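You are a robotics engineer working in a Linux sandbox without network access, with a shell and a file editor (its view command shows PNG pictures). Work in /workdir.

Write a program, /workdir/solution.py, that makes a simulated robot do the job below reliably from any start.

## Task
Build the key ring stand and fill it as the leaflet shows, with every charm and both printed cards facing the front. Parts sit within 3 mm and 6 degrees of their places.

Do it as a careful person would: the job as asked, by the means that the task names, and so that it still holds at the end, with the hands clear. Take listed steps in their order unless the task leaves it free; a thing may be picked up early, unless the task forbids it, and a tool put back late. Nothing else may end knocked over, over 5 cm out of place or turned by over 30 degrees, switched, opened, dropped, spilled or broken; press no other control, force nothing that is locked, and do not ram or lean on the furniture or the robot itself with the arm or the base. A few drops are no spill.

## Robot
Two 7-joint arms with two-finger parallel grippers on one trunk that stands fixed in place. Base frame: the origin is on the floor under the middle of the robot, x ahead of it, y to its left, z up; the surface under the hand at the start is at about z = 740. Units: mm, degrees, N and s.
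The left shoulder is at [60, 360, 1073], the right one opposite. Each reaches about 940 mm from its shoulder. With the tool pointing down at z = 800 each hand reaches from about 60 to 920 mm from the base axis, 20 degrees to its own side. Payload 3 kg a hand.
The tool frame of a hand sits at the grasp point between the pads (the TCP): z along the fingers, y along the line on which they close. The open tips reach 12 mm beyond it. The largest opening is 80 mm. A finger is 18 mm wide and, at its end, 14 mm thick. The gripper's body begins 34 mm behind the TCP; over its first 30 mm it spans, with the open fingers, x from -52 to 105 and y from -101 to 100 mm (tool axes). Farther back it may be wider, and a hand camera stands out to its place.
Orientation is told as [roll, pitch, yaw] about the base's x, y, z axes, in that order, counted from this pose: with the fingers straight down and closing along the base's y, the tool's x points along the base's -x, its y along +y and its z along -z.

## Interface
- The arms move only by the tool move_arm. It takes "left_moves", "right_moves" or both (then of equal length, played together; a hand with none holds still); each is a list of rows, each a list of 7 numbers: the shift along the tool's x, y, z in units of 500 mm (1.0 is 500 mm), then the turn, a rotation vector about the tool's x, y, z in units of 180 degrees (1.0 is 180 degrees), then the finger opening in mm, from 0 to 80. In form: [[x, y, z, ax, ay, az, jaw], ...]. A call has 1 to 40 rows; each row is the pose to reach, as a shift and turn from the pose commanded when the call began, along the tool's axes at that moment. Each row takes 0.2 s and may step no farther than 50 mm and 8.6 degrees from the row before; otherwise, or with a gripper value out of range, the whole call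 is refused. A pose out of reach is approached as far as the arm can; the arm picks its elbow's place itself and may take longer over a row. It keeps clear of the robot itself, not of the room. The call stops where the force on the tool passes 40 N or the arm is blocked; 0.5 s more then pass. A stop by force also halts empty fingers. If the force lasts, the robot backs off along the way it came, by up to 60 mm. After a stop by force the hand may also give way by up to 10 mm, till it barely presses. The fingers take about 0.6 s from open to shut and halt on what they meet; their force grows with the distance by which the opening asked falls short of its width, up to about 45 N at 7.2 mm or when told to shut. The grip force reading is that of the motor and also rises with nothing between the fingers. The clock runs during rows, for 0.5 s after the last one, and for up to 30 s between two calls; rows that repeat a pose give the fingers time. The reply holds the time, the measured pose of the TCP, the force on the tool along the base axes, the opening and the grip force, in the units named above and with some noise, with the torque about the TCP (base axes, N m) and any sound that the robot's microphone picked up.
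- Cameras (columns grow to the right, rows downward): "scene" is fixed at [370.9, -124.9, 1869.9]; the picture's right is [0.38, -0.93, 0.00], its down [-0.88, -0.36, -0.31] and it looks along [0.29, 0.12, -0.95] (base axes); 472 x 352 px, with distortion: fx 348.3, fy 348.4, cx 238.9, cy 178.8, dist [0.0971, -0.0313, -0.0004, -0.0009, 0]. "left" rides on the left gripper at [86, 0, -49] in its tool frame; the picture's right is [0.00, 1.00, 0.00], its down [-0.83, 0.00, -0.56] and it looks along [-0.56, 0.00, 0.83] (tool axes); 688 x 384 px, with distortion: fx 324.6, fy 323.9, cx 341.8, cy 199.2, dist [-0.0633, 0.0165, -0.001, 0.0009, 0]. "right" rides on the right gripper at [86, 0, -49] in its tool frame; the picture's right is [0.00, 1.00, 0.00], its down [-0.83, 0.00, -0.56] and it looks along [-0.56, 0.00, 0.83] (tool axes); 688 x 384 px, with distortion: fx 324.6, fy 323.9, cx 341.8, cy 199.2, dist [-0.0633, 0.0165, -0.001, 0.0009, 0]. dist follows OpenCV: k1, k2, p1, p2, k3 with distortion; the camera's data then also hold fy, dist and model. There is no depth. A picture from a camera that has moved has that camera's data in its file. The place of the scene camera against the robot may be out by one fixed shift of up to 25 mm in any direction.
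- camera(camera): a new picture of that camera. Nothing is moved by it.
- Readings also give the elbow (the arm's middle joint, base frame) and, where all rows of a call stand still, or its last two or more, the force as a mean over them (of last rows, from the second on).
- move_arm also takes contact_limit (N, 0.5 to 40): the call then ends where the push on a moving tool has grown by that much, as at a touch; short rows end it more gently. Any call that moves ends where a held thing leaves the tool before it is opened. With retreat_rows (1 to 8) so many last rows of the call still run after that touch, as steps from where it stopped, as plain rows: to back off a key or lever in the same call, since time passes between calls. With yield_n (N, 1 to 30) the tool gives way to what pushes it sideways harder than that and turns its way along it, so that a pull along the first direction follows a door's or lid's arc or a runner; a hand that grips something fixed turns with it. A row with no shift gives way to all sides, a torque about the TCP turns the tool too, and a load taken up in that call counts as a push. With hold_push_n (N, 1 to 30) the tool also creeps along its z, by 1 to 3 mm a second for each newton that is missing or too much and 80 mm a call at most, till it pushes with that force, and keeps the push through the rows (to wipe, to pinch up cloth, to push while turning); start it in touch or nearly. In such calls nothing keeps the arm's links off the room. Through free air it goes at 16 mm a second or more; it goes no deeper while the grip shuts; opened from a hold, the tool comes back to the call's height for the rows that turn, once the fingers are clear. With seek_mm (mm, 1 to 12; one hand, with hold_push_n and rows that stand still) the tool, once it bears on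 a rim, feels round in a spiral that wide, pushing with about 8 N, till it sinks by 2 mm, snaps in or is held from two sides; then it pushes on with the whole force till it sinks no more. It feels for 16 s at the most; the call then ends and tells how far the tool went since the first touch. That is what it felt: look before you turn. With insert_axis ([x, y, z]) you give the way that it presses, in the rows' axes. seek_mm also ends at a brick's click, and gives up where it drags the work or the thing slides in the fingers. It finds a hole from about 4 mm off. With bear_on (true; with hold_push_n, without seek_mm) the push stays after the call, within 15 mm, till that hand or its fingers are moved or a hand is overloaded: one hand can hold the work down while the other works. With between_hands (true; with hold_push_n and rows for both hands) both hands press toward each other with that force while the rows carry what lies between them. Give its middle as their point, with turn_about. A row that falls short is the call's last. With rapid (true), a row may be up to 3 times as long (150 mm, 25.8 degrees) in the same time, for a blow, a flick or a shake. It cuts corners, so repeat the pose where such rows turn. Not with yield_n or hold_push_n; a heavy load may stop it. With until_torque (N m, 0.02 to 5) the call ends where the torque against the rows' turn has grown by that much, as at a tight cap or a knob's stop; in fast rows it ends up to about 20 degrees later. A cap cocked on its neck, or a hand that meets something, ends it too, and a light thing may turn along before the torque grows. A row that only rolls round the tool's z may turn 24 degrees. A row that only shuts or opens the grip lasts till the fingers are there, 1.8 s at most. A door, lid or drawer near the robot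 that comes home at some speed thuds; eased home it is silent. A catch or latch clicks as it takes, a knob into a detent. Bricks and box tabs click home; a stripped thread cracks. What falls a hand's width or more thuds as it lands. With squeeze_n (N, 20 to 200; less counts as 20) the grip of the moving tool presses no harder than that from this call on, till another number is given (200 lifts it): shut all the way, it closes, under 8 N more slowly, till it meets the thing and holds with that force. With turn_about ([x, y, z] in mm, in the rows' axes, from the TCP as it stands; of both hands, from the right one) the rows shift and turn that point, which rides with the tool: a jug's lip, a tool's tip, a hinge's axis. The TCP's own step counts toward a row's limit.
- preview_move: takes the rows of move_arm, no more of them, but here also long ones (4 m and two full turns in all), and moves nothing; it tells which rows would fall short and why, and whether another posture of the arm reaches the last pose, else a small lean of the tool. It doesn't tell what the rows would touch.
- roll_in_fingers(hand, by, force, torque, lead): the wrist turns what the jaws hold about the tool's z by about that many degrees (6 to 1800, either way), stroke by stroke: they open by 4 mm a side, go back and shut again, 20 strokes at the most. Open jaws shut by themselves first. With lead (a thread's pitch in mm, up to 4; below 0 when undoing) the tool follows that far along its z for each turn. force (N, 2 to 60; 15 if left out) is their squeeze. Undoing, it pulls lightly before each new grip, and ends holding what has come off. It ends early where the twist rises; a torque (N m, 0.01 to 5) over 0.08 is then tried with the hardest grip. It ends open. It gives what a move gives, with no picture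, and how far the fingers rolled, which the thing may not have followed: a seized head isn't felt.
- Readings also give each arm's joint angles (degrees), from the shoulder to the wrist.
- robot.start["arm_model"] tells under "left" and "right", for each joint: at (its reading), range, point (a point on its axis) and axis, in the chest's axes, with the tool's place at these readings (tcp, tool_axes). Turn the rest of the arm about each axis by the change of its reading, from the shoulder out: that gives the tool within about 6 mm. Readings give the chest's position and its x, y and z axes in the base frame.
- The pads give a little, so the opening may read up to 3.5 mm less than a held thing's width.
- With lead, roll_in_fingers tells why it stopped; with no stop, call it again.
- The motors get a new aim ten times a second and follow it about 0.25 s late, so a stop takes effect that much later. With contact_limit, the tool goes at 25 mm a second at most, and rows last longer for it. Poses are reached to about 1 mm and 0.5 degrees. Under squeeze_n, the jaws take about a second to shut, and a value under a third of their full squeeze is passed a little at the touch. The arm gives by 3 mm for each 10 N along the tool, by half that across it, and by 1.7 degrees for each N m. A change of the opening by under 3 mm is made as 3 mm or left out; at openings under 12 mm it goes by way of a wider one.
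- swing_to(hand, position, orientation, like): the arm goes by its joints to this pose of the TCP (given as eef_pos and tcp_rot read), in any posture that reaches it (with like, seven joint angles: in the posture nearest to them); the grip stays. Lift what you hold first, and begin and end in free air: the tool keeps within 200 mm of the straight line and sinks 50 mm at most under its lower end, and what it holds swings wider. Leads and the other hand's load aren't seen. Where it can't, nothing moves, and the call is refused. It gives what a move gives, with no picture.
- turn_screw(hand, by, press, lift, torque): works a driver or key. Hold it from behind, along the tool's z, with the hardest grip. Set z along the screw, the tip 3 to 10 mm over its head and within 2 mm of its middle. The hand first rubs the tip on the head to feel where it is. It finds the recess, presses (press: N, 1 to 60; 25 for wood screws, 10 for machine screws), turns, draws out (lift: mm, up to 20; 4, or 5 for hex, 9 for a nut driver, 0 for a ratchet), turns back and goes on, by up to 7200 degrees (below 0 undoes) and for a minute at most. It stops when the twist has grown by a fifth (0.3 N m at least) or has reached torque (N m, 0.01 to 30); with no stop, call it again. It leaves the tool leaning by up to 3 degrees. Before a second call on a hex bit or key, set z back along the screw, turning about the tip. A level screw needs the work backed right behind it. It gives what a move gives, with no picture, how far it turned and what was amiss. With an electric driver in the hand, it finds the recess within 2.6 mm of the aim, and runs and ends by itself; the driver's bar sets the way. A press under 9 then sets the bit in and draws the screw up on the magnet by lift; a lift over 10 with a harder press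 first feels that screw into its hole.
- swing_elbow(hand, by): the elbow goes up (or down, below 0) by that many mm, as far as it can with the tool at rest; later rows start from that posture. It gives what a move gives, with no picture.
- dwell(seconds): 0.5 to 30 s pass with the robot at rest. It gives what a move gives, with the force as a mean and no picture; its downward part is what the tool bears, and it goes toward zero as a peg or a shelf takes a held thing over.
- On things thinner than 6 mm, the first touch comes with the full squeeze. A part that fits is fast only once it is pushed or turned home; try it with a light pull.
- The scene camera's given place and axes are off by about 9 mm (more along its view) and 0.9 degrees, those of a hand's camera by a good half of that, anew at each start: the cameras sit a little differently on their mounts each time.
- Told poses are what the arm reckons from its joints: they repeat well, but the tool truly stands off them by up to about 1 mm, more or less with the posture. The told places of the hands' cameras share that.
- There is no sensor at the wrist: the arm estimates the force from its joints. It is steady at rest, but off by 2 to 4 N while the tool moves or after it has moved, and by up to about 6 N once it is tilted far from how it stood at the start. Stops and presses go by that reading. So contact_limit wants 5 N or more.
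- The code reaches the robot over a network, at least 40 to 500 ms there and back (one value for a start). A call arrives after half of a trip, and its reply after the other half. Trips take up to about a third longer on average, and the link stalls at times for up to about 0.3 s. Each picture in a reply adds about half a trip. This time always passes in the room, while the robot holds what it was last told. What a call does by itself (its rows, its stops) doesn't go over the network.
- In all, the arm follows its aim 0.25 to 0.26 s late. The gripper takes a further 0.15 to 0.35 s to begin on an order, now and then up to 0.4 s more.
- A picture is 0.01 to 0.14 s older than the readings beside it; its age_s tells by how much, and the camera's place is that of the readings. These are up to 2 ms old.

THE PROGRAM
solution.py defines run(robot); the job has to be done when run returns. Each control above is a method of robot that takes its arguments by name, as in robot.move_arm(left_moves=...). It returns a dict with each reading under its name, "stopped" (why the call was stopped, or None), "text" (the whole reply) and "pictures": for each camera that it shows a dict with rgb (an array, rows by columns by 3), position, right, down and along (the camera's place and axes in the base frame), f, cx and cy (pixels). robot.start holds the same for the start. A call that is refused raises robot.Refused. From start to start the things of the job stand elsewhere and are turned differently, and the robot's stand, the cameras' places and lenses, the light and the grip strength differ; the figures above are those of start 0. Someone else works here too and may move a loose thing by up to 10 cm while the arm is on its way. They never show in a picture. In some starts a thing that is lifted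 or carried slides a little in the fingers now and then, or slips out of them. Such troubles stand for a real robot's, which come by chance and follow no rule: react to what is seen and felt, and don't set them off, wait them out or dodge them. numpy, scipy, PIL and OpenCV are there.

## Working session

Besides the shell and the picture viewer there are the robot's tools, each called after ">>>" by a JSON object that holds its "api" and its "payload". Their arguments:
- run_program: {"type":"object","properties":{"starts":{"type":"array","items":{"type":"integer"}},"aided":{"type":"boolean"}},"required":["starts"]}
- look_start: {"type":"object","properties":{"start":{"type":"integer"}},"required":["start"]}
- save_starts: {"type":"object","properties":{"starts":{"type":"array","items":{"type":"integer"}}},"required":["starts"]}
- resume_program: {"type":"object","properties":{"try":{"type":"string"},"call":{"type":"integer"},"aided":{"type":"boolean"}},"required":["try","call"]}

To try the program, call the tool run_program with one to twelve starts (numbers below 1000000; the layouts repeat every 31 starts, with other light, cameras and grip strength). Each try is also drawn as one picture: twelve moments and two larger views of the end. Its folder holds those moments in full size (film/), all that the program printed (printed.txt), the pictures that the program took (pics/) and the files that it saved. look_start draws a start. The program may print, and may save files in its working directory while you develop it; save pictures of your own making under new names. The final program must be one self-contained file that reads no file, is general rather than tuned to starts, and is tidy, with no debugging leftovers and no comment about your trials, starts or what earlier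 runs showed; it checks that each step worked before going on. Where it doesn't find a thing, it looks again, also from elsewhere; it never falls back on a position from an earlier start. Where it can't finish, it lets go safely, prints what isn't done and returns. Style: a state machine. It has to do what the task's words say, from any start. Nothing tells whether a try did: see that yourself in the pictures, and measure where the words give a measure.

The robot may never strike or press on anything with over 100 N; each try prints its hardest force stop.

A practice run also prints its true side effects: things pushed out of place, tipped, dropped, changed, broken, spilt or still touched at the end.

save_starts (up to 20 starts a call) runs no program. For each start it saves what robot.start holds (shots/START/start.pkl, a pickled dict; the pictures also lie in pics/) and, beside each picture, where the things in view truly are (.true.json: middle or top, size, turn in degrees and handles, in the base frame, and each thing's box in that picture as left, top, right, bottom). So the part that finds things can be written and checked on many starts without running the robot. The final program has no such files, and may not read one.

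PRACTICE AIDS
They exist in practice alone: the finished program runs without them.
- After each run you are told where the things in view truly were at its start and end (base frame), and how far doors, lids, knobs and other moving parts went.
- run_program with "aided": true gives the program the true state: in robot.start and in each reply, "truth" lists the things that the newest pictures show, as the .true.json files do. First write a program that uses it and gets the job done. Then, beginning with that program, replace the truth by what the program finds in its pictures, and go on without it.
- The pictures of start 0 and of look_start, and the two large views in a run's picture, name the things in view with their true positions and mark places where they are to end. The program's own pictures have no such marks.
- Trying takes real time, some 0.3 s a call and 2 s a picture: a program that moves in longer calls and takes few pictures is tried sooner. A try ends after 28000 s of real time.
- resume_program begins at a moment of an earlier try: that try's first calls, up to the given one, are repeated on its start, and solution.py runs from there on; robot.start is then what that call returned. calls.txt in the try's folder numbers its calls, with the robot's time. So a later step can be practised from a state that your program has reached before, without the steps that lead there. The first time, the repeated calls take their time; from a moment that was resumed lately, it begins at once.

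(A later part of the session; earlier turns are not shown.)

```bash
cd /workdir; cat src/c_vision.py src/d_search.py
```

```text
# -------------------------------------------------------------------------------------- vision

def told_pose(data):
    """The pose of a camera as the robot tells it."""
    matrix = pose(*data["position"])
    axes = np.array([data["right"], data["down"], data["along"]], float).T
    matrix[:3, :3] = Rotation.from_matrix(axes).as_matrix()
    return matrix


class Picture:
    """A picture of a hand camera, placed by the arm's own readings and the camera's fitted mount."""

    def __init__(self, data, arm):
        self.arm, self.gap, self.hand = arm, arm.gap, arm.pose
        self.rgb = data["rgb"].astype(np.float32)
        self.focal = np.array([data["f"], data.get("fy", data["f"])])
        self.centre = np.array([data["cx"], data["cy"]])
        self.distortion = data.get("dist", np.zeros(5))
        smooth = cv2.GaussianBlur(self.rgb, (0, 0), 0.6)
        self.slopes = [cv2.Sobel(smooth, cv2.CV_32F, *order, scale=1 / 8) for order in ((1, 0), (0, 1))]

    @property
    def camera(self):
        return self.hand @ self.arm.mount

    def project(self, points):
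        """Pixel places of points, and whether they lie in the picture."""
        local = apply(inv(self.camera), points)
        depth = np.maximum(local[..., 2], 1.0)
        x, y = np.clip(local[..., 0] / depth, -3, 3), np.clip(local[..., 1] / depth, -3, 3)
        k1, k2, p1, p2, k3 = self.distortion
        r = x * x + y * y
        radial = 1 + r * (k1 + r * (k2 + r * k3))
        bent = np.stack([x * radial + 2 * p1 * x * y + p2 * (r + 2 * x * x),
                         y * radial + 2 * p2 * x * y + p1 * (r + 2 * y * y)], -1)
        pixels = bent * self.focal + self.centre
        size = np.array(self.rgb.shape[1::-1])
        return pixels, (local[..., 2] > 10) & ((pixels > 3) & (pixels < size - 4)).all(-1) & (r < 2)

    def fingers(self):
        return self.hand, [corners + [[-1.5], [1.5]] for corners in hand_boxes(self.gap)[:6]]

    def occluders(self, parts):
        return Solids([self.fingers()] + [(part.pose, part.shape.bulk) for part in parts])


def sample(image, pixels, method=cv2.INTER_LINEAR):
    pixels = pixels.astype(np.float32)
    return cv2.remap(image, pixels[..., 0], pixels[..., 1], method, borderMode=cv2.BORDER_REPLICATE)


class Edges:
    """The edge points of one part that a picture should show, and how they move in it."""

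    def __init__(self, picture, part, occluders):
        self.picture, self.part = picture, part
        shape, frame, eye = part.shape, part.pose, picture.camera[:3, 3]
        sight = apply(inv(frame), eye) - shape.points
        scale = picture.focal[0] / np.linalg.norm(sight, axis=1)
        facing = np.einsum("nfk,nk->nf", shape.normals, unit(sight))
        wide_faces = (facing * shape.widths * scale[:, None] > 2.5).all(1)
        outline = (facing > 0).sum(1) == 1
        sideways = np.abs((unit(sight) * shape.along).sum(1)) < 0.96
        points = apply(frame, shape.points)
        keep = np.flatnonzero((outline | wide_faces) & sideways & picture.project(points)[1])
        keep = keep[~occluders.hide(apply(frame, shape.lookouts[keep]), eye)]
        self.points, self.strand = points[keep], shape.strand[keep]
        self.trust = 2 / (1 + np.bincount(self.strand, minlength=1)[self.strand] / 8)   # one edge's points err alike
        self.pixels = picture.project(self.points)[0]
        motion = np.stack([picture.project(self.points + 0.01 * axis)[0] - self.pixels for axis in np.eye(3)], -1)
        self.tangent = unit(np.einsum("nik,nk->ni", motion, shape.along[keep] @ frame[:3, :3].T))
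        self.normal = self.tangent[:, ::-1] * [1, -1]
        self.gradient = np.einsum("ni,nik->nk", self.normal, motion) / 0.01

    def jacobian(self, frame):
        """Pixels across the edge for each mm and degree of motion in the given frame."""
        turning = np.radians(np.cross(self.points - frame[:3, 3], self.gradient))
        return np.c_[self.gradient @ frame[:3, :3], turning @ frame[:3, :3]]

    def strength(self, offsets):
        """How strong a like-directed edge is at these offsets across each point, from 0 to 1."""
        if not len(self.points):
            return np.zeros((0, len(offsets)))
        pixels = self.pixels[:, None] + offsets[:, None] * self.normal[:, None]
        du, dv = (sample(slope, pixels, cv2.INTER_CUBIC) for slope in self.picture.slopes)
        across, along = (np.linalg.norm(du * way[:, None, :1] + dv * way[:, None, 1:], axis=2)
                         for way in (self.normal, self.tangent))
        contrast = np.maximum(np.sqrt(np.maximum(across ** 2 - 2 * along ** 2, 0)) - 1.0, 0)
        return contrast / (contrast + 8.0)


def nearest_peaks(strength, offsets, expected, window):
    """For each point the offset and strength of the best edge near the expected offset."""
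    before, here, after = strength[:, :-2], strength[:, 1:-1], strength[:, 2:]
    merit = np.where((here > before) & (here >= after), here, 0)
    merit = merit * np.exp(-0.5 * ((offsets[1:-1] - expected[:, None]) / window) ** 2)
    rows, best = np.arange(len(strength)), merit.argmax(1)
    a, b, c = before[rows, best], here[rows, best], after[rows, best]
    between = np.clip(0.5 * (a - c) / np.minimum(a - 2 * b + c, -1e-9), -0.5, 0.5)
    found = merit[rows, best] > 0.02
    return offsets[1 + best] + between * (offsets[1] - offsets[0]), np.where(found, b, 0)


def best_step(jacobian, strength, offsets):
    """Searches the whole range of doubt (one unit per unknown) for the step that meets most edges."""
    random = np.random.default_rng(0)
    rows = random.permutation(len(jacobian))[:700]
    jacobian, strength = jacobian[rows], strength[rows]
    mean, spread = np.zeros(jacobian.shape[1]), np.eye(jacobian.shape[1])
    for blur in (4, 3, 3, 2, 2, 1, 1):
        steps = random.multivariate_normal(mean, spread, 1200)
        columns = np.rint((steps @ jacobian.T - offsets[0]) / (offsets[1] - offsets[0])).astype(int)
        met = gaussian_filter1d(strength, blur, axis=1)[np.arange(len(rows)), columns.clip(0, len(offsets) - 1)]
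        elite = steps[np.argsort(0.2 * (steps ** 2).sum(1) - met.sum(1))[:30]]
        mean, spread = elite.mean(0), 2 * np.cov(elite.T) + 1e-4 * np.eye(len(mean))
    return elite[0]


def fit(pictures, parts, doubts, camera_doubt=None, search=True):
    """Moves parts, each with all that rides on it, until their edges lie on those of the pictures.

    doubts maps each free part to the likely error of its pose along and about its own axes. With
    camera_doubt the mount of the pictures' camera is fitted along with them.
    """
    arm, free = pictures[0].arm, list(doubts)
    priors = [part.local for part in free] + [arm.mount]
    scale = np.concatenate([*doubts.values(), np.zeros(6) if camera_doubt is None else camera_doubt])
    total = np.zeros(len(scale))
    for searching in ([True] if search else []) + [False, False]:
        found, blocks = [], []
        for picture in pictures:
            occluders = picture.occluders(parts)
            for part in parts:
                if any(part.rides_on(mover) for mover in free):
                    edges = Edges(picture, part, occluders)
                    found.append(edges)
                    blocks.append(np.hstack([edges.jacobian(mover.pose) * part.rides_on(mover) for mover in free]
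                                            + [-edges.jacobian(picture.camera)]))
        jacobian = np.vstack(blocks) * scale
        if len(jacobian) < 6:
            return
        reach = np.clip(3 * np.percentile(np.linalg.norm(jacobian, axis=1), 90), 6, 45) if searching else 6
        offsets = np.arange(-reach, reach, 0.5)
        strength = np.vstack([edges.strength(offsets) for edges in found])
        trust = np.concatenate([edges.trust for edges in found])
        step = best_step(jacobian, strength * trust[:, None], offsets) if searching else np.zeros(len(scale))
        for window in (2.0, 1.5, 1.0, 1.0):
            measured, weight = nearest_peaks(strength, offsets, jacobian @ step, window)
            weight = trust * weight / (1 + (2 * (measured - jacobian @ step) / window) ** 2)
            normal = jacobian.T @ (jacobian * weight[:, None]) + np.eye(len(scale))
            step = np.linalg.solve(normal, jacobian.T @ (weight * measured) - total)
        total += step
        *locals_, arm.mount = (prior @ from_vector(change)
                               for prior, change in zip(priors, (total * scale).reshape(-1, 6)))
        for part, local in zip(free, locals_):
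            part.local = local


def support(pictures, parts, wanted, play=0.0):
    """The share of the wanted parts' visible edge points that have an edge on them, give or take play mm."""
    offsets, hits = np.arange(-7, 7.1, 0.5), []
    for picture in pictures:
        occluders = picture.occluders(parts)
        for part in wanted:
            edges = Edges(picture, part, occluders)
            window = np.hypot(1, play * np.linalg.norm(edges.gradient, axis=1))
            measured, weight = nearest_peaks(edges.strength(offsets), offsets, 0 * window, window[:, None])
            hits.extend((np.abs(measured) < window) & (weight > 0.15))
    return float(np.mean(hits)) if len(hits) >= 10 else 0.0


# ------------------------------------------------------------------- finding things on the table

TABLE = np.array([[490.0, -560.0], [900.0, 520.0]])     # where the middle of a thing may lie


def ramp(values, start, end):
    return np.clip((values - start) / (end - start), 0, 1)


def local_contrast(brightness, width, full):
    level = np.log(brightness + 10)
    return np.tanh((level - cv2.GaussianBlur(level, (0, 0), width)) / full)


def light_wood(red, green, blue):
    return local_contrast(red + green, 6, 0.15)


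def white(red, green, blue):
    return np.maximum(local_contrast(blue, 30, 0.6), 0) * ramp(blue / red, 0.62, 0.75)


def teal(red, green, blue):
    return ramp(red / green, 0.78, 0.62) * ramp(blue / green, 0.6, 0.75) * ramp(blue / green, 1.3, 1.15)


def card_colour(red, green, blue):
    return np.max([ramp(green / red, 0.55, 0.42), ramp(blue / red, 1.3, 1.55),
                   ramp(blue / green, 0.42, 0.3) * ramp(green / red, 0.7, 0.76)], axis=0)


def grid_probes(weight, xs, ys, zs):
    return np.array([(*point, weight) for point in itertools.product(xs, ys, zs)])


@dataclass
class Pattern:
    """What a thing looks like: a colour measure, and weighted points at which to read it."""
    measure: callable
    probes: np.ndarray
    height: float
    yaws: np.ndarray
    room: tuple = (15, 15)      # no second find this near to the first, along its x and y


def base_pattern():
    """The top is lighter than its holes and than what lies around it."""
    on_top = np.flatnonzero(BASE.normals[:, :, 2].max(1) > 0)[::4]
    points, outward = BASE.points[on_top], BASE.normals[on_top].sum(1) * [1, 1, 0]
    beside = np.where(BASE.widths[on_top, :1] == ENDLESS, 1.5, 3.0)
    probes = [np.c_[points - 3 * outward, np.ones(len(points))], np.c_[points + beside * outward, -np.ones(len(points))]]
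    return Pattern(light_wood, np.vstack(probes), DECK_Z, np.arange(-90, 90, 2.0))


def rail_pattern():
    ys = np.arange(-115, 116, 10.0)
    probes = [grid_probes(1, (-9, 9), ys, [-8]), grid_probes(-0.7, (-25, 25), ys, [-8]),
              grid_probes(-1, (-9, 9), (-136, -128, 128, 136), [-8])]
    return Pattern(white, np.vstack(probes), BOARD_Z + 24, np.arange(-90, 90, 2.0), room=(22, 200))


def holder_pattern():
    xs, ys = np.arange(-64, 65, 8.0), (90, 20)
    probes = [grid_probes(1, xs, ys, [8]), grid_probes(1, xs[xs > -20], ys, [34]), grid_probes(2, xs[xs > 28], ys, [62]),
              grid_probes(-0.5, xs, (110, 55, 0), [8]), grid_probes(-2, xs[xs < -28], ys, [62])]
    return Pattern(teal, np.vstack(probes), DECK_Z, np.arange(-180, 180, 4.0))


def rack_pattern():
    xs, ys, heights = np.array(RACK_ROWS[:3]) - 2, np.add.outer(RACK_COLUMNS, (-17, 17)).ravel(), (12, 32, 48)
    probes = [grid_probes(1, xs, ys, heights), grid_probes(-1, xs - 20, ys, [32]), grid_probes(-1, xs + 20, ys, [32]),
              grid_probes(-2, xs, (-135, -64, 0, 64, 135), [48])]
    return Pattern(card_colour, np.vstack(probes), BOARD_Z + 19, np.arange(-45, 46, 3.0))


PATTERNS = {BASE: base_pattern(), RAIL: rail_pattern(), HOLDER: holder_pattern(), RACK: rack_pattern()}


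def plan_view(pictures, images, xs, ys, z):
    """The mean of the images, each drawn onto the level plane at height z."""
    points = np.stack([*np.meshgrid(xs, ys, indexing="ij"), np.full((len(xs), len(ys)), z)], -1)
    total, count = 0.0, 0.5
    for picture, image in zip(pictures, images):
        pixels, inside = picture.project(points)
        tips = picture.project(apply(picture.hand, np.array([[9.0, 0, 13]])))[0][0]
        inside &= pixels[..., 1] < tips[1]
        total, count = total + sample(image, pixels) * inside, count + inside
    return (total / count).astype(np.float32)


def candidates(pictures, pattern, region, count):
    """The level poses within the region at which the pictures best show the pattern."""
    cell = 2.5
    rim = int(np.linalg.norm(pattern.probes[:, :2], axis=1).max() / cell) + 2
    xs, ys = (np.arange(low - rim * cell, high + rim * cell, cell) for low, high in region.T)
    images = [pattern.measure(*np.moveaxis(cv2.GaussianBlur(p.rgb, (0, 0), 0.8) + 3, 2, 0)) for p in pictures]
    layers = {z: plan_view(pictures, images, xs, ys, pattern.height + z) for z in set(pattern.probes[:, 2])}
    size = len(xs) - 2 * rim, len(ys) - 2 * rim
    best, best_yaw = np.full(size, -np.inf), np.zeros(size)
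    for yaw in pattern.yaws:
        score = np.zeros(size, np.float32)
        cells = np.rint(apply(pose(yaw=yaw), pattern.probes[:, :3])[:, :2] / cell).astype(int) + rim
        for (i, j), (z, weight) in zip(cells, pattern.probes[:, 2:]):
            score += float(weight) * layers[z][i:i + size[0], j:j + size[1]]
        best_yaw[score > best] = yaw
        best = np.maximum(best, score)
    places = np.stack([*np.meshgrid(xs[rim:-rim], ys[rim:-rim], indexing="ij"), np.zeros(size)], -1)
    found = []
    for _ in range(count):
        peak = np.unravel_index(best.argmax(), size)
        found.append(pose(*places[peak][:2], pattern.height, yaw=best_yaw[peak]))
        best[(np.abs(apply(inv(found[-1]), places)[..., :2]) < pattern.room).all(-1)] = -np.inf
    return found


def settle(pictures, parts, part, guess):
    """Fits a loose part from a rough guess, and returns how well the pictures bear it out.

    The search cannot tell a base from one turned round, or a flat rail from one rolled on an edge.
    """
    family = [other for other in parts if other.rides_on(part)]
    doubt = [4, 4, 3, 0.8, 8, 1.5] if part.shape is RAIL else [6, 6, 0.7, 0.15, 0.15, 1.5]
    results = []
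    for roll in (0, -20, 20) if part.shape is RAIL else (0,):
        part.local = guess @ pose(z=-12 - abs(roll) / 7, pitch=roll) @ pose(z=12)
        fit(pictures, parts, {part: doubt})
        for turn in (0, 180) if part.shape is BASE else (0,):
            part.local = part.local @ pose(yaw=turn)
            results.append((support(pictures, parts, family), part.local))
    quality, part.local = max(results, key=lambda result: result[0])
    return quality


def face_colour(pictures, parts, part):
    """The colour of the bare card of a key ring, as shares of red, green and blue."""
    spots = grid_probes(0, (-1.2, 1.2), (-18, -14, 14, 18), np.arange(8, 43, 5.0))[:, :3]
    seen = []
    for picture in pictures:
        eye = picture.camera[:3, 3]
        sight = unit(apply(inv(part.pose), eye) - spots)
        points = apply(part.pose, spots)
        pixels, inside = picture.project(points)
        clear = inside & (sight[:, 0] * np.sign(spots[:, 0]) > 0.15) & ~picture.occluders(parts).hide(points, eye)
        seen.extend(sample(picture.rgb, pixels[None])[0, clear])
    return np.median(seen / (np.sum(seen, axis=1, keepdims=True) + 1), axis=0) if len(seen) >= 8 else None
```

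```bash
cd /workdir; cat src/e_arms.py src/f_plans.py; cat dev_tail.py mk.py brief.py
```

```text
# ---------------------------------------------------------------------------------------- arms

FAST, CAREFUL, SLOW, CREEP = 45.0, 20.0, 8.0, 2.5     # mm a row
ROW_TURN = 8.0                                        # degrees a row
ARM_SPAN, WRIST_BEHIND, WRIST_ASIDE = 719.0, 207.0, 88.0
WRIST_RANGE = (-200.0, 110.0)


class Trouble(Exception):
    """Something did not go as planned; the state machine decides what comes next."""


class Stopped(Trouble):
    """A move was cut short."""


class Arm:
    """One arm: its readings, the pose it was last told, and what it can reach."""

    def __init__(self, robot, side):
        start = robot.start
        self.robot, self.side, self.sign = robot, side, 1 if side == "left" else -1
        self.shoulder = np.add(start["chest position"], start["arm_model"][side]["point"][1])
        self.read(start)
        self.aim, self.jaw = self.pose, float(np.clip(self.gap, 0, 80))
        self.mount = inv(self.pose) @ told_pose(start["pictures"][side])
        self.grasp = Part("grasp", None, np.eye(4), self)     # carries the held part as it slides
        self.rest = tool(440, 380 * self.sign, 1060)

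    def read(self, reply):
        self.pose = tool(*reply[f"{self.side}_eef_pos"], *reply[f"{self.side}_tcp_rot"])
        self.gap = reply[f"{self.side}_finger_gap"]
        self.force = np.array(reply[f"{self.side}_wrist_force"])

    def look(self):
        """Lets the arm come to rest and takes a picture."""
        self.read(self.robot.dwell(seconds=0.5))
        return Picture(self.robot.camera(camera=self.side)["pictures"][self.side], self)

    def stretch_left(self, target):
        """By how many mm the arm could still stretch at this pose."""
        axis = target[:3, 2]
        away = target[:3, 3] - WRIST_BEHIND * axis - self.shoulder
        return ARM_SPAN - np.linalg.norm(away - WRIST_ASIDE * unit(away - (away @ axis) * axis))

    def wrist_angle(self, target):
        """About what the last joint reads at this pose, with the elbow up."""
        forearm = unit(target[:3, 3] - WRIST_BEHIND * target[:3, 2] - self.shoulder) - [0, 0, 0.55]
        x, y, _ = forearm @ target[:3, :3]
        return wrapped(45 - self.sign * np.degrees(np.arctan2(y, -x))) - 45

    def margin(self, target):
        """The stretch that is left, or a negative number where the wrist would be at its stop."""
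        angle = self.wrist_angle(target)
        return self.stretch_left(target) if WRIST_RANGE[0] < angle < WRIST_RANGE[1] else -100.0

    def within_reach(self, target):
        """The pose itself, or one drawn toward the shoulder as far as is needed."""
        inward = unit((self.shoulder - target[:3, 3]) * [1, 1, 0])
        while self.stretch_left(target) < 4 and (self.shoulder - target[:3, 3]) @ inward > 300:
            target = pose(*(3 * inward)) @ target
        return target

    def _coordinates(self, target):
        """Place, lean and twist of a pose, with the twist counted the way that the wrist can turn."""
        hinge = np.cross([0, 0, -1], target[:3, 2])
        lean = unit(hinge) * np.degrees(np.arctan2(np.linalg.norm(hinge), -target[2, 2]))
        twist = heading(from_vector(np.r_[0, 0, 0, -lean]) @ target @ DOWNWARD)
        dx, dy, _ = target[:3, 3] - self.shoulder
        rough = np.degrees(np.arctan2(dy, dx)) + self.sign * self.wrist_angle(target)
        return np.r_[target[:3, 3], lean[:2], rough + wrapped(twist - rough)]

    def between(self, start, end, step):
        """Poses from start (not included) to end, a step apart, and half that at either end."""
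        first, last = self._coordinates(start), self._coordinates(end)
        change = last - first
        turn = np.linalg.norm(change[3:5]) + abs(change[5])
        count = int(np.ceil(max(np.linalg.norm(change[:3]) / step, turn / ROW_TURN, 1e-3)))
        shares = np.r_[(np.arange(count) + 0.5) / count, 1] if count > 1 else [1]
        return [from_vector(np.r_[c[:5], 0]) @ tool(yaw=c[5]) for c in first + np.outer(shares, change)]

    def path(self, *legs):
        """The rows' poses for legs of (goal, step)."""
        poses = [self.aim]
        for goal, step in legs:
            poses += self.between(poses[-1], goal, step)
        return poses[1:]

    def move(self, *legs, jaw=None):
        self.jaw = self.jaw if jaw is None else jaw
        drive({self: self.path(*legs) or [self.aim]})


def drive(paths):
    """Plays the arms' paths together, and raises Stopped where they are not followed to the end."""
    robot, length = next(iter(paths)).robot, max(map(len, paths.values()))
    for first in range(0, length, 40):
        moves = {}
        for arm, path in paths.items():
            targets = [path[min(k, len(path) - 1)] for k in range(first, min(first + 40, length))]
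            steps = [to_vector(inv(arm.aim) @ target) / np.repeat([500, 180], 3) for target in targets]
            moves[f"{arm.side}_moves"] = [[*map(float, step), float(arm.jaw)] for step in steps]
            arm.aim = targets[-1]
        reply = robot.move_arm(**moves)
        reason = reply["stopped"] or ("out of reach" if "out of reach" in reply["text"] else None)
        for arm in paths:
            arm.read(reply)
            if reason:
                arm.aim = arm.pose
        if reason:
            raise Stopped(reason)


# ------------------------------------------------------------------------------------ planning

CARD_LEAN = 3.2                # key rings tip forward in their slots under the weight of the charm
HOVER = 10.0                   # height over the rim of a seat from which it is looked at
STAND_AT = np.array([660.0, 0.0])


@dataclass
class Seat:
    """A place in the stand: the name of the part that belongs there, and what it sits on."""
    label: str
    wants: str
    local: np.ndarray
    host: "Seat" = None
    depth: float = SEAT_DEPTH
    drop: float = 0.0          # the last stretch, where the hand has no room and the part slides down alone
    by_way_of: "Seat" = None   # where the part can be set down to be gripped anew
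    part: Part = None

    @property
    def pose(self):
        return self.host.part.pose @ self.local


def leaflet(base):
    """The seats in the leaflet's order, as stages within which the order is free.

    The hand needs the room over the rows behind the one that it fills, and the sign leaves the inner
    back slots open from the side only; the outer slots of the middle row serve to change the grip.
    """
    floor = Seat("base", "base", None, part=base)
    sides = [Seat(f"{name} side", "side", pose(0, y), floor) for name, y in (("right", -85), ("left", 85))]
    post = Seat("post", "post", pose(82, 0), floor)
    rails = [Seat(f"rail {row + 1}", "rail", pose(x, 0, top + 24), floor, depth=9) for row, (x, top) in enumerate(STEPS)]
    cards = [Seat("sign", "sign", pose(z=176), post), Seat("price card", "price card", pose(-88, 0), floor, drop=5)]
    rings = {(row, colour): Seat(f"{colour} key ring in row {row + 1}", colour, pose(0, y), rails[row])
             for row in range(3) for colour, y in COLUMNS.items()}
    order = [(0, colour) for colour in COLUMNS]
    for inner, outer in (("red", "white"), ("blue", "yellow")):
        for key in ((1, inner), (2, inner), (2, outer)):
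            rings[key].by_way_of = rings[1, outer]
        order += [(1, inner), (2, inner), (2, outer), (1, outer)]
    return [[*sides, post], *([seat] for seat in (*rails, *cards, *(rings[key] for key in order)))]


@dataclass
class Handling:
    """How a kind of part is held: its thickness, the opening to take it with, and grips with their costs."""
    thickness: float
    opening: float
    grips: list
    turns: tuple = (0,)        # turns about z that leave it the same
    circles: tuple = (1.0, 1.7, 2.5)     # radii in which it is led round on a rim that it has met


def edge_grips(offsets, z):
    """Grips from above across a part's x, at these distances from its middle, the camera either way."""
    return [(tool(0, way * offset, z, yaw=yaw), cost + (0.3 if way * yaw > 0 else 0))
            for offset, cost in offsets for way in ((1, -1) if offset else (1,)) for yaw in (-90, 90)]


def leaning_grips(*variants):
    """Grips across a part's x with the wrist toward either end of it and the camera on top."""
    return [(tool(0, way * offset, z, pitch=lean, yaw=way * 90), cost)
            for offset, z, lean, cost in variants for way in (1, -1)]


HANDLING = {
    SIDE: Handling(9, 24, [(tool(-2, 0, 40, pitch=-lean) @ pose(yaw=turn), abs(lean) / 10 + turn / 180)
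                           for lean in (0, 10, 20, 30, -10) for turn in (0, 180)]),
    POST: Handling(16, 30, [(tool(0, -25, 168, pitch=lean, yaw=90), abs(lean) / 10) for lean in (0, -10, -20, -30, 10)],
                   turns=(0, 180), circles=(3.0, 4.5, 6.0)),
    RAIL: Handling(26, 38, [(grip, cost + extra) for z, extra in ((-6, 0), (1, 2))
                            for grip, cost in edge_grips([(0, 0), (30, 0.5), (55, 1), (80, 1.5), (104, 2)], z)],
                   turns=(0, 180)),
    SIGN: Handling(2, 14, edge_grips([(0, 0), (20, 0.5), (40, 1)], 42)
                   + leaning_grips((20, 40, 15, 1.5), (40, 40, 30, 2.5))),
    PRICE_CARD: Handling(2, 14, edge_grips([(0, 0), (15, 1)], 30) + leaning_grips((15, 28, 15, 1.5), (18, 26, 30, 2.5))),
    KEY_RING: Handling(2, 14, edge_grips([(0, 0), (11, 0.5)], 52.5) + leaning_grips((27, 39, 70, 2))),
}


@dataclass
class Plan:
    """One errand: an arm takes a part by a grip, then sets it in a seat or drags its carrier along."""
    arm: Arm
    part: Part
    grip: np.ndarray
    turn: float = 0.0
    seat: Seat = None
    drag: list = None

    @property
    def handling(self):
        return HANDLING[self.part.shape]

    @property
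    def taking(self):
        return self.part.upright @ pose(yaw=self.turn) @ self.grip


def backed_off(target, by):
    return target @ pose(z=-by)


def obstacles(parts, *without):
    floor = np.eye(4), [box((545, 1100), 700, (700, BOARD_Z)), box((500, 545), 700, (700, BOARD_Z - 9))]
    return Solids([floor] + [(part.pose, part.shape.bulk) for part in parts
                             if not any(part.rides_on(other) for other in without)])


def room(solids, targets, gap, load=()):
    """The clearance of the hand, and of the (pose in the hand, boxes) of its load, at each pose."""
    bodies = [(np.eye(4), hand_boxes(gap)), *load]
    hands = Solids([(target @ local, boxes) for target in targets for local, boxes in bodies])
    return hands.clearances(solids).reshape(len(targets), -1).min(1)


def merit(clearance, margin, cost):
    """How good a plan is; minus infinity where it cannot be done."""
    if clearance < 1.5 or margin < 3:
        return -np.inf
    return min(clearance, 6) + min(margin, 18) / 4 - cost


def plan_transfer(arms, parts, offered, seats):
    """The best way to bring one of the offered parts into one of the seats, or None."""
    best, best_merit = None, -np.inf
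    for part in offered:
        handling, solids = HANDLING[part.shape], obstacles(parts, part)
        for arm, seat, turn, (grip, cost) in itertools.product(arms, seats, handling.turns, handling.grips):
            plan = Plan(arm, part, grip, turn, seat)
            taking, seated = plan.taking, raised(seat.pose @ grip, seat.drop)
            opened = [taking, backed_off(taking, 15), backed_off(taking, 30), seated, backed_off(seated, 15)]
            closed = [raised(taking, SEAT_DEPTH + HOVER), raised(seated, seat.depth + HOVER)]
            margin = min(arm.margin(target) for target in opened + closed)
            cost += np.linalg.norm(taking[:2, 3] - arm.shoulder[:2]) / 1000
            if merit(np.inf, margin, cost) > best_merit:
                clearance = min(*room(solids, opened, handling.opening), *room(solids, closed, handling.thickness))
                if merit(clearance, margin, cost) > best_merit:
                    best, best_merit = plan, merit(clearance, margin, cost)
    return best


def plan_drag(arms, parts, handles, ways):
    """The grip on one of the handles with which their carrier gets farthest along one of the ways."""
    best, best_merit = None, -np.inf
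    for part, way in itertools.product(handles, ways):
        handling, carrier = HANDLING[part.shape], part.root
        standing, passed = obstacles(parts, part), obstacles(parts, carrier)
        for arm, (grip, cost) in itertools.product(arms, handling.grips):
            taking = part.upright @ grip
            targets = [place @ inv(carrier.pose) @ taking for place in way]
            able = np.array([arm.margin(target) for target in targets]) > 5
            able &= np.abs(np.diff([arm.wrist_angle(target) for target in [taking, *targets]])) < 90
            count = np.cumprod(able).sum()
            if count and arm.margin(taking) > 5:
                count = np.cumprod(room(passed, targets[:count], handling.opening) > 5).sum()
                value = merit(room(standing, [taking], handling.opening)[0], arm.margin(backed_off(taking, 30)), cost)
                value -= len(way) - count + 10 * (count < len(way))
                if count and value > best_merit:
                    best, best_merit = Plan(arm, part, grip, drag=way[:count]), value
    return best


def level_way(*stations):
    """Level poses a short step apart through stations of (x, y, yaw)."""
    way = []
    for start, end in itertools.pairwise(np.array(stations, float)):
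        count = int(np.ceil(max(np.linalg.norm(end[:2] - start[:2]) / 10, abs(end[2] - start[2]) / 4)))
        way += [pose(x, y, DECK_Z, yaw=yaw) for x, y, yaw in np.linspace(start, end, count + 1)[1:]]
    return way


def crowding(base, parts, places, wanted):
    """For each place of the base, how badly it falls short of the wanted distance from other things."""
    others = Solids([(part.pose, part.shape.bulk) for part in parts if not part.rides_on(base)])
    return np.maximum(wanted - Solids([(place, BASE.boxes) for place in places]).clearances(others), 0) ** 2


def building_site(base, parts):
    """A free spot for the base, facing the robot, where both arms reach all of it."""
    spots = np.array(list(itertools.product(STAND_AT[0] + np.arange(0, 90, 5.0), np.arange(-110, 40, 5.0))))
    places = [pose(x, y, DECK_Z) for x, y in spots]
    cost = crowding(base, parts, places, 22) / 3 + np.linalg.norm((spots - STAND_AT) * [1.5, 1], axis=1)
    return spots[cost.argmin()]


def ways_to_site(base, parts, site):
    """The clearest way there: slide to a spot, turn on it, slide on; either way round if that is close."""
    start, yaw = base.pose[:2, 3], heading(base.pose)
    spots = [start, site, *itertools.product(np.arange(670, 800, 20.0), np.arange(-110, 50, 8.0))]
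    options = []
    for first in [yaw] + ([yaw - 360 * np.sign(yaw)] if abs(yaw) > 150 else []):
        turns = [pose(z=DECK_Z, yaw=angle) for angle in np.linspace(first, 0, 16)]
        turning = crowding(base, parts, [pose(*spot) @ turn for spot in spots for turn in turns], 10)
        detours = [np.linalg.norm(spot - start) + np.linalg.norm(spot - site) for spot in np.array(spots)]
        promising = np.argsort(turning.reshape(len(spots), -1).sum(1) + detours)[:8]
        ways = [level_way((*start, first), (*spots[k], first), (*spots[k], 0), (*site, 0)) for k in promising]
        options.append(min(ways, key=lambda way: crowding(base, parts, way, 10).sum() + 5 * len(way)))
    return options


def plan_route(arm, parts, goal, gap):
    """Legs that take the hand and its load to the goal over everything, no higher than need be."""
    held = [part for part in parts if part.rides_on(arm)]
    load = [(inv(arm.pose) @ part.pose, part.shape.bulk) for part in held]
    solids, start = obstacles(parts, arm), arm.aim
    ends = room(solids, [start, goal], gap, load)
    best, best_slack = None, -np.inf
    for rise in (None, 0, 20, 40, 65, 90, 120, 150, 185, 220, 260):
        corners = [] if rise is None else [
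            arm.within_reach(raised(end, max(start[2, 3], goal[2, 3]) + rise - end[2, 3])) for end in (start, goal)]
        samples = [target for a, b in itertools.pairwise([start, *corners, goal]) for target in arm.between(a, b, 12)]
        gone = np.array([[np.linalg.norm((target - end)[:3, 3]) for end in (start, goal)] for target in samples])
        needed = np.minimum((ends - 1.5 + 0.2 * np.maximum(gone - 20, 0)).min(1), 20)
        slack = (room(solids, samples, gap, load) - needed).min()
        if slack > best_slack + 0.5 or slack >= 0:
            best, best_slack = corners, slack
        if slack >= 0:
            break
    corners = [corner for corner in best if min(np.linalg.norm(corner - end) for end in (start, goal)) > 0.5]
    return [(corner, FAST) for corner in corners] + [(goal, FAST)]




# ================= development wrapper =================
import pickle as _pickle, base64 as _b64, time as _time, traceback as _tb
np.set_printoptions(precision=2, suppress=True, linewidth=200)
_SHAPES = {k: v for k, v in globals().items() if isinstance(v, Shape)}
class _Logged:
    def __init__(s, robot, start):
        s.robot, s.start, s.log, s.t, s.last = robot, start, [('start', None, start)], 0, 'left'
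        s.Refused = robot.Refused
    def err(s, a, r):
        arm = getattr(s.job, a); T = tool(*r[a + '_eef_pos'], *r[a + '_tcp_rot'])
        return np.r_[(T - arm.aim)[:3, 3], to_vector(T @ inv(arm.aim))[3:]].round(1)
    def __getattr__(s, name):
        def call(**k):
            r = getattr(s.robot, name)(**k); s.log.append((name, k, r)); s.t = r.get('time', s.t)
            if name != 'camera':
                side = [a for a in ('left', 'right') if a + '_moves' in k] or [k.get('hand', 'left')]
                if name == 'dwell': side = [s.last]
                s.last = side[-1]
                a = side[0]; rows = k.get(a + '_moves', [])
                snd = [l for l in r['text'].split('\n') if 'sound' in l.lower() or 'reach' in l.lower()]
                print(f"    #{len(s.log)-1+_OFFSET} {s.t:.0f}s {name[:4]} {''.join(x[0] for x in side)} n{len(rows)}", np.array(r[a + '_eef_pos']), 'e', s.err(a, r), 'F', np.array(r[a + '_wrist_force']).round(1),
                      'gap', r[a + '_finger_gap'], r[a + '_grasp_force'], r['stopped'] or '', *snd)
            else:
                print(f"    #{len(s.log)-1+_OFFSET} cam {k['camera']}")
            return r
        return call
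def _snapshot(job):
    def ref(c):
        if c is None: return None
        for a in job.arms:
            if c is a.grasp: return a.side
        return job.parts.index(c)
    simple = {k: v for k, v in vars(job).items() if isinstance(v, (int, float, bool, str, np.ndarray, type(None)))}
    return dict(parts=[(p.name, [k for k, v in _SHAPES.items() if v is p.shape][0], p.local, ref(p.carrier), p.lean) for p in job.parts],
                seats=[ref(s.part) for s in job.seats], simple=simple,
                arms=[{k: v for k, v in vars(a).items() if isinstance(v, (int, float, np.ndarray))} for a in job.arms])
def _restore(job, snap):
    job.parts = [Part(n, _SHAPES[s], np.eye(4)) for n, s, *_ in snap['parts']]
    for p, (n, s, local, c, lean) in zip(job.parts, snap['parts']):
        p.local, p.lean, p.carrier = local, lean, None if c is None else job.parts[c]
    vars(job).update(snap['simple'])
    job.base = job.parts[0]; job.rack = [p for p in job.parts if p.shape is RACK][0]
    job.stages = leaflet(job.base); job.seats = sum(job.stages, [])
    for s, k in zip(job.seats, snap['seats']): s.part = None if k is None else job.parts[k]
    for a, d in zip(job.arms, snap['arms']): vars(a).update(d)
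_fit, _support = fit, support
def fit(pictures, parts, doubts, *a, **k):
    before = {p: p.pose for p in doubts}
    r = _fit(pictures, parts, doubts, *a, **k)
    if _VERBOSE[0]:
        for p in doubts: print('      fit', p.name, to_vector(inv(before[p]) @ p.pose))
    return r
def support(pictures, parts, wanted, *a, **k):
    r = _support(pictures, parts, wanted, *a, **k)
    if _VERBOSE[0]: print('      support', wanted[0].name, np.round(r, 2))
    return r
_VERBOSE = [False]; _OFFSET = 0; _RESUME = None; _STOP_AFTER = None; _HOOK = None
#CONFIG
def run(robot):
    global _OFFSET
    snaps = {}
    res = _pickle.loads(_b64.b64decode(_RESUME)) if _RESUME else None
    R = _Logged(robot, res['start'] if res else robot.start)
    job = R.job = Job(R)
    if res:
        _restore(job, res['snap']); _OFFSET = res['call']
    count = [0]
    for st in State:
        def wrap(name, f):
            def g():
                if name == 'survey' and res and not snaps:
                    return State.CHOOSE
                _VERBOSE[0] = name != 'survey'
                if name == 'choose':
                    try: snaps[len(R.log) - 1 + _OFFSET] = _snapshot(job)
                    except Exception as e: print('no snapshot', e)
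                    count[0] += 1
                    if _STOP_AFTER and count[0] > _STOP_AFTER: return None
                print(f"  [{name}]")
                r = f()
                if name == 'choose' and r is State.TAKE:
                    p = job.plan
                    print(f"PLAN @{len(R.log)-1+_OFFSET}", p.arm.side, p.part.name, '->', p.seat.label if p.seat else 'drag',
                          np.round([*p.grip[:3, 3], *Rotation.from_matrix((p.grip @ DOWNWARD)[:3, :3]).as_euler('xyz', degrees=True)[1:]]))
                return r
            return g
        setattr(job, st.value, wrap(st.value, getattr(job, st.value)))
    if _HOOK: _HOOK(job, R)
    try:
        job.run()
    except Exception:
        print(_tb.format_exc())
    finally:
        if getattr(robot, 'replay', False) is not True:
            _pickle.dump(dict(log=R.log, snaps=snaps, offset=_OFFSET, resumed=res), open('log.pkl', 'wb'))
        print('END', R.t)
    return job
"""mk.py [final] | [stop N] [resume RUNDIR CALL] [hook FILE]"""
import sys,glob,pickle,base64
src=''.join(open(f).read() for f in sorted(glob.glob('/workdir/src/[a-y]_*.py')))
a=sys.argv[1:]
if 'final' not in a:
    cfg=''
    if 'stop' in a: cfg+=f"_STOP_AFTER = {a[a.index('stop')+1]}\n"
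    if 'hook' in a: cfg+=open(a[a.index('hook')+1]).read()+'\n'
    if 'resume' in a:
        d,c=a[a.index('resume')+1:][:2];L=pickle.load(open(d+'/log.pkl','rb'))
        print('snapshots at',list(L['snaps']))
        st=dict(L['log'][0][2]);st['pictures']={k:{kk:vv for kk,vv in v.items() if kk!='rgb'} for k,v in st['pictures'].items()}
        cfg+='_RESUME = %r\n'%base64.b64encode(pickle.dumps(dict(start=st,snap=L['snaps'][int(c)],call=int(c)))).decode()
    src+=open('/workdir/dev_tail.py').read().replace('#CONFIG\n',cfg)
open('/workdir/solution.py','w').write(src)
"""brief.py RUNDIR...: one line per errand"""
import sys,re
for d in sys.argv[1:]:
    print('==',d);cur=None;t=0
    def flush():
        if cur: print(cur)
    state=None
    for l in open(d+'/printed.txt'):
        l=l.rstrip();s=re.sub(r'\s+',' ',l).strip().replace('[ ','[').replace(' ]',']')
        m=re.match(r'#(\d+) (\d+)s (\w+) (\w+) n(\d+)',s)
        if s.startswith('PLAN'): flush();cur=re.sub(r'key ring in row ','r',s[5:].split(' [')[0])+f' {t}s';n=0;fits=[]
        elif m:
            t=int(m[2])
            if cur and state=='[set_in]' and m[5]=='10' and abs(float(re.search(r'e \[(.*?)\]',s)[1].split()[2]))>=0 and fits: cur+=' o'
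            if cur and ('stopped' in s or 'ound' in s or 'reach' in s): cur+=' !!'+s[s.index('gap'):][:110]
        elif s.startswith('['):
            state=s;fits=[]
            if s not in('[take]','[set_in]','[check]','[choose]') and cur: cur+=' '+s
        elif s.startswith('fit'): last=s;fits.append(s)
        elif s.startswith('support') and cur and fits:
            v=[float(x) for x in re.search(r'\[(.*)\]',last)[1].split()];q=float(s.split()[-1])
            if last.startswith('fit grasp'):
                k=sum(f.startswith('fit grasp') for f in fits)
                if k%2: q0=q;cur+=f' G{q:.2f}'
                elif q>q0+.1: cur+=f' SLID{q:.2f}({v[0]:.1f},{v[2]:.1f},{v[4]:.1f})'
            elif len(fits)==1: cur+=f' {state[1]}{q:.2f}'+(f'(d{(v[0]**2+v[1]**2)**.5:.0f})' if abs(v[0])+abs(v[1])>4.5 else '')
        elif not s.startswith('#') and not s.endswith(' is in') and not s.startswith('support'):
            if cur: cur+=' | '+s[:150]
            else: print(s[:200])
    flush()
```

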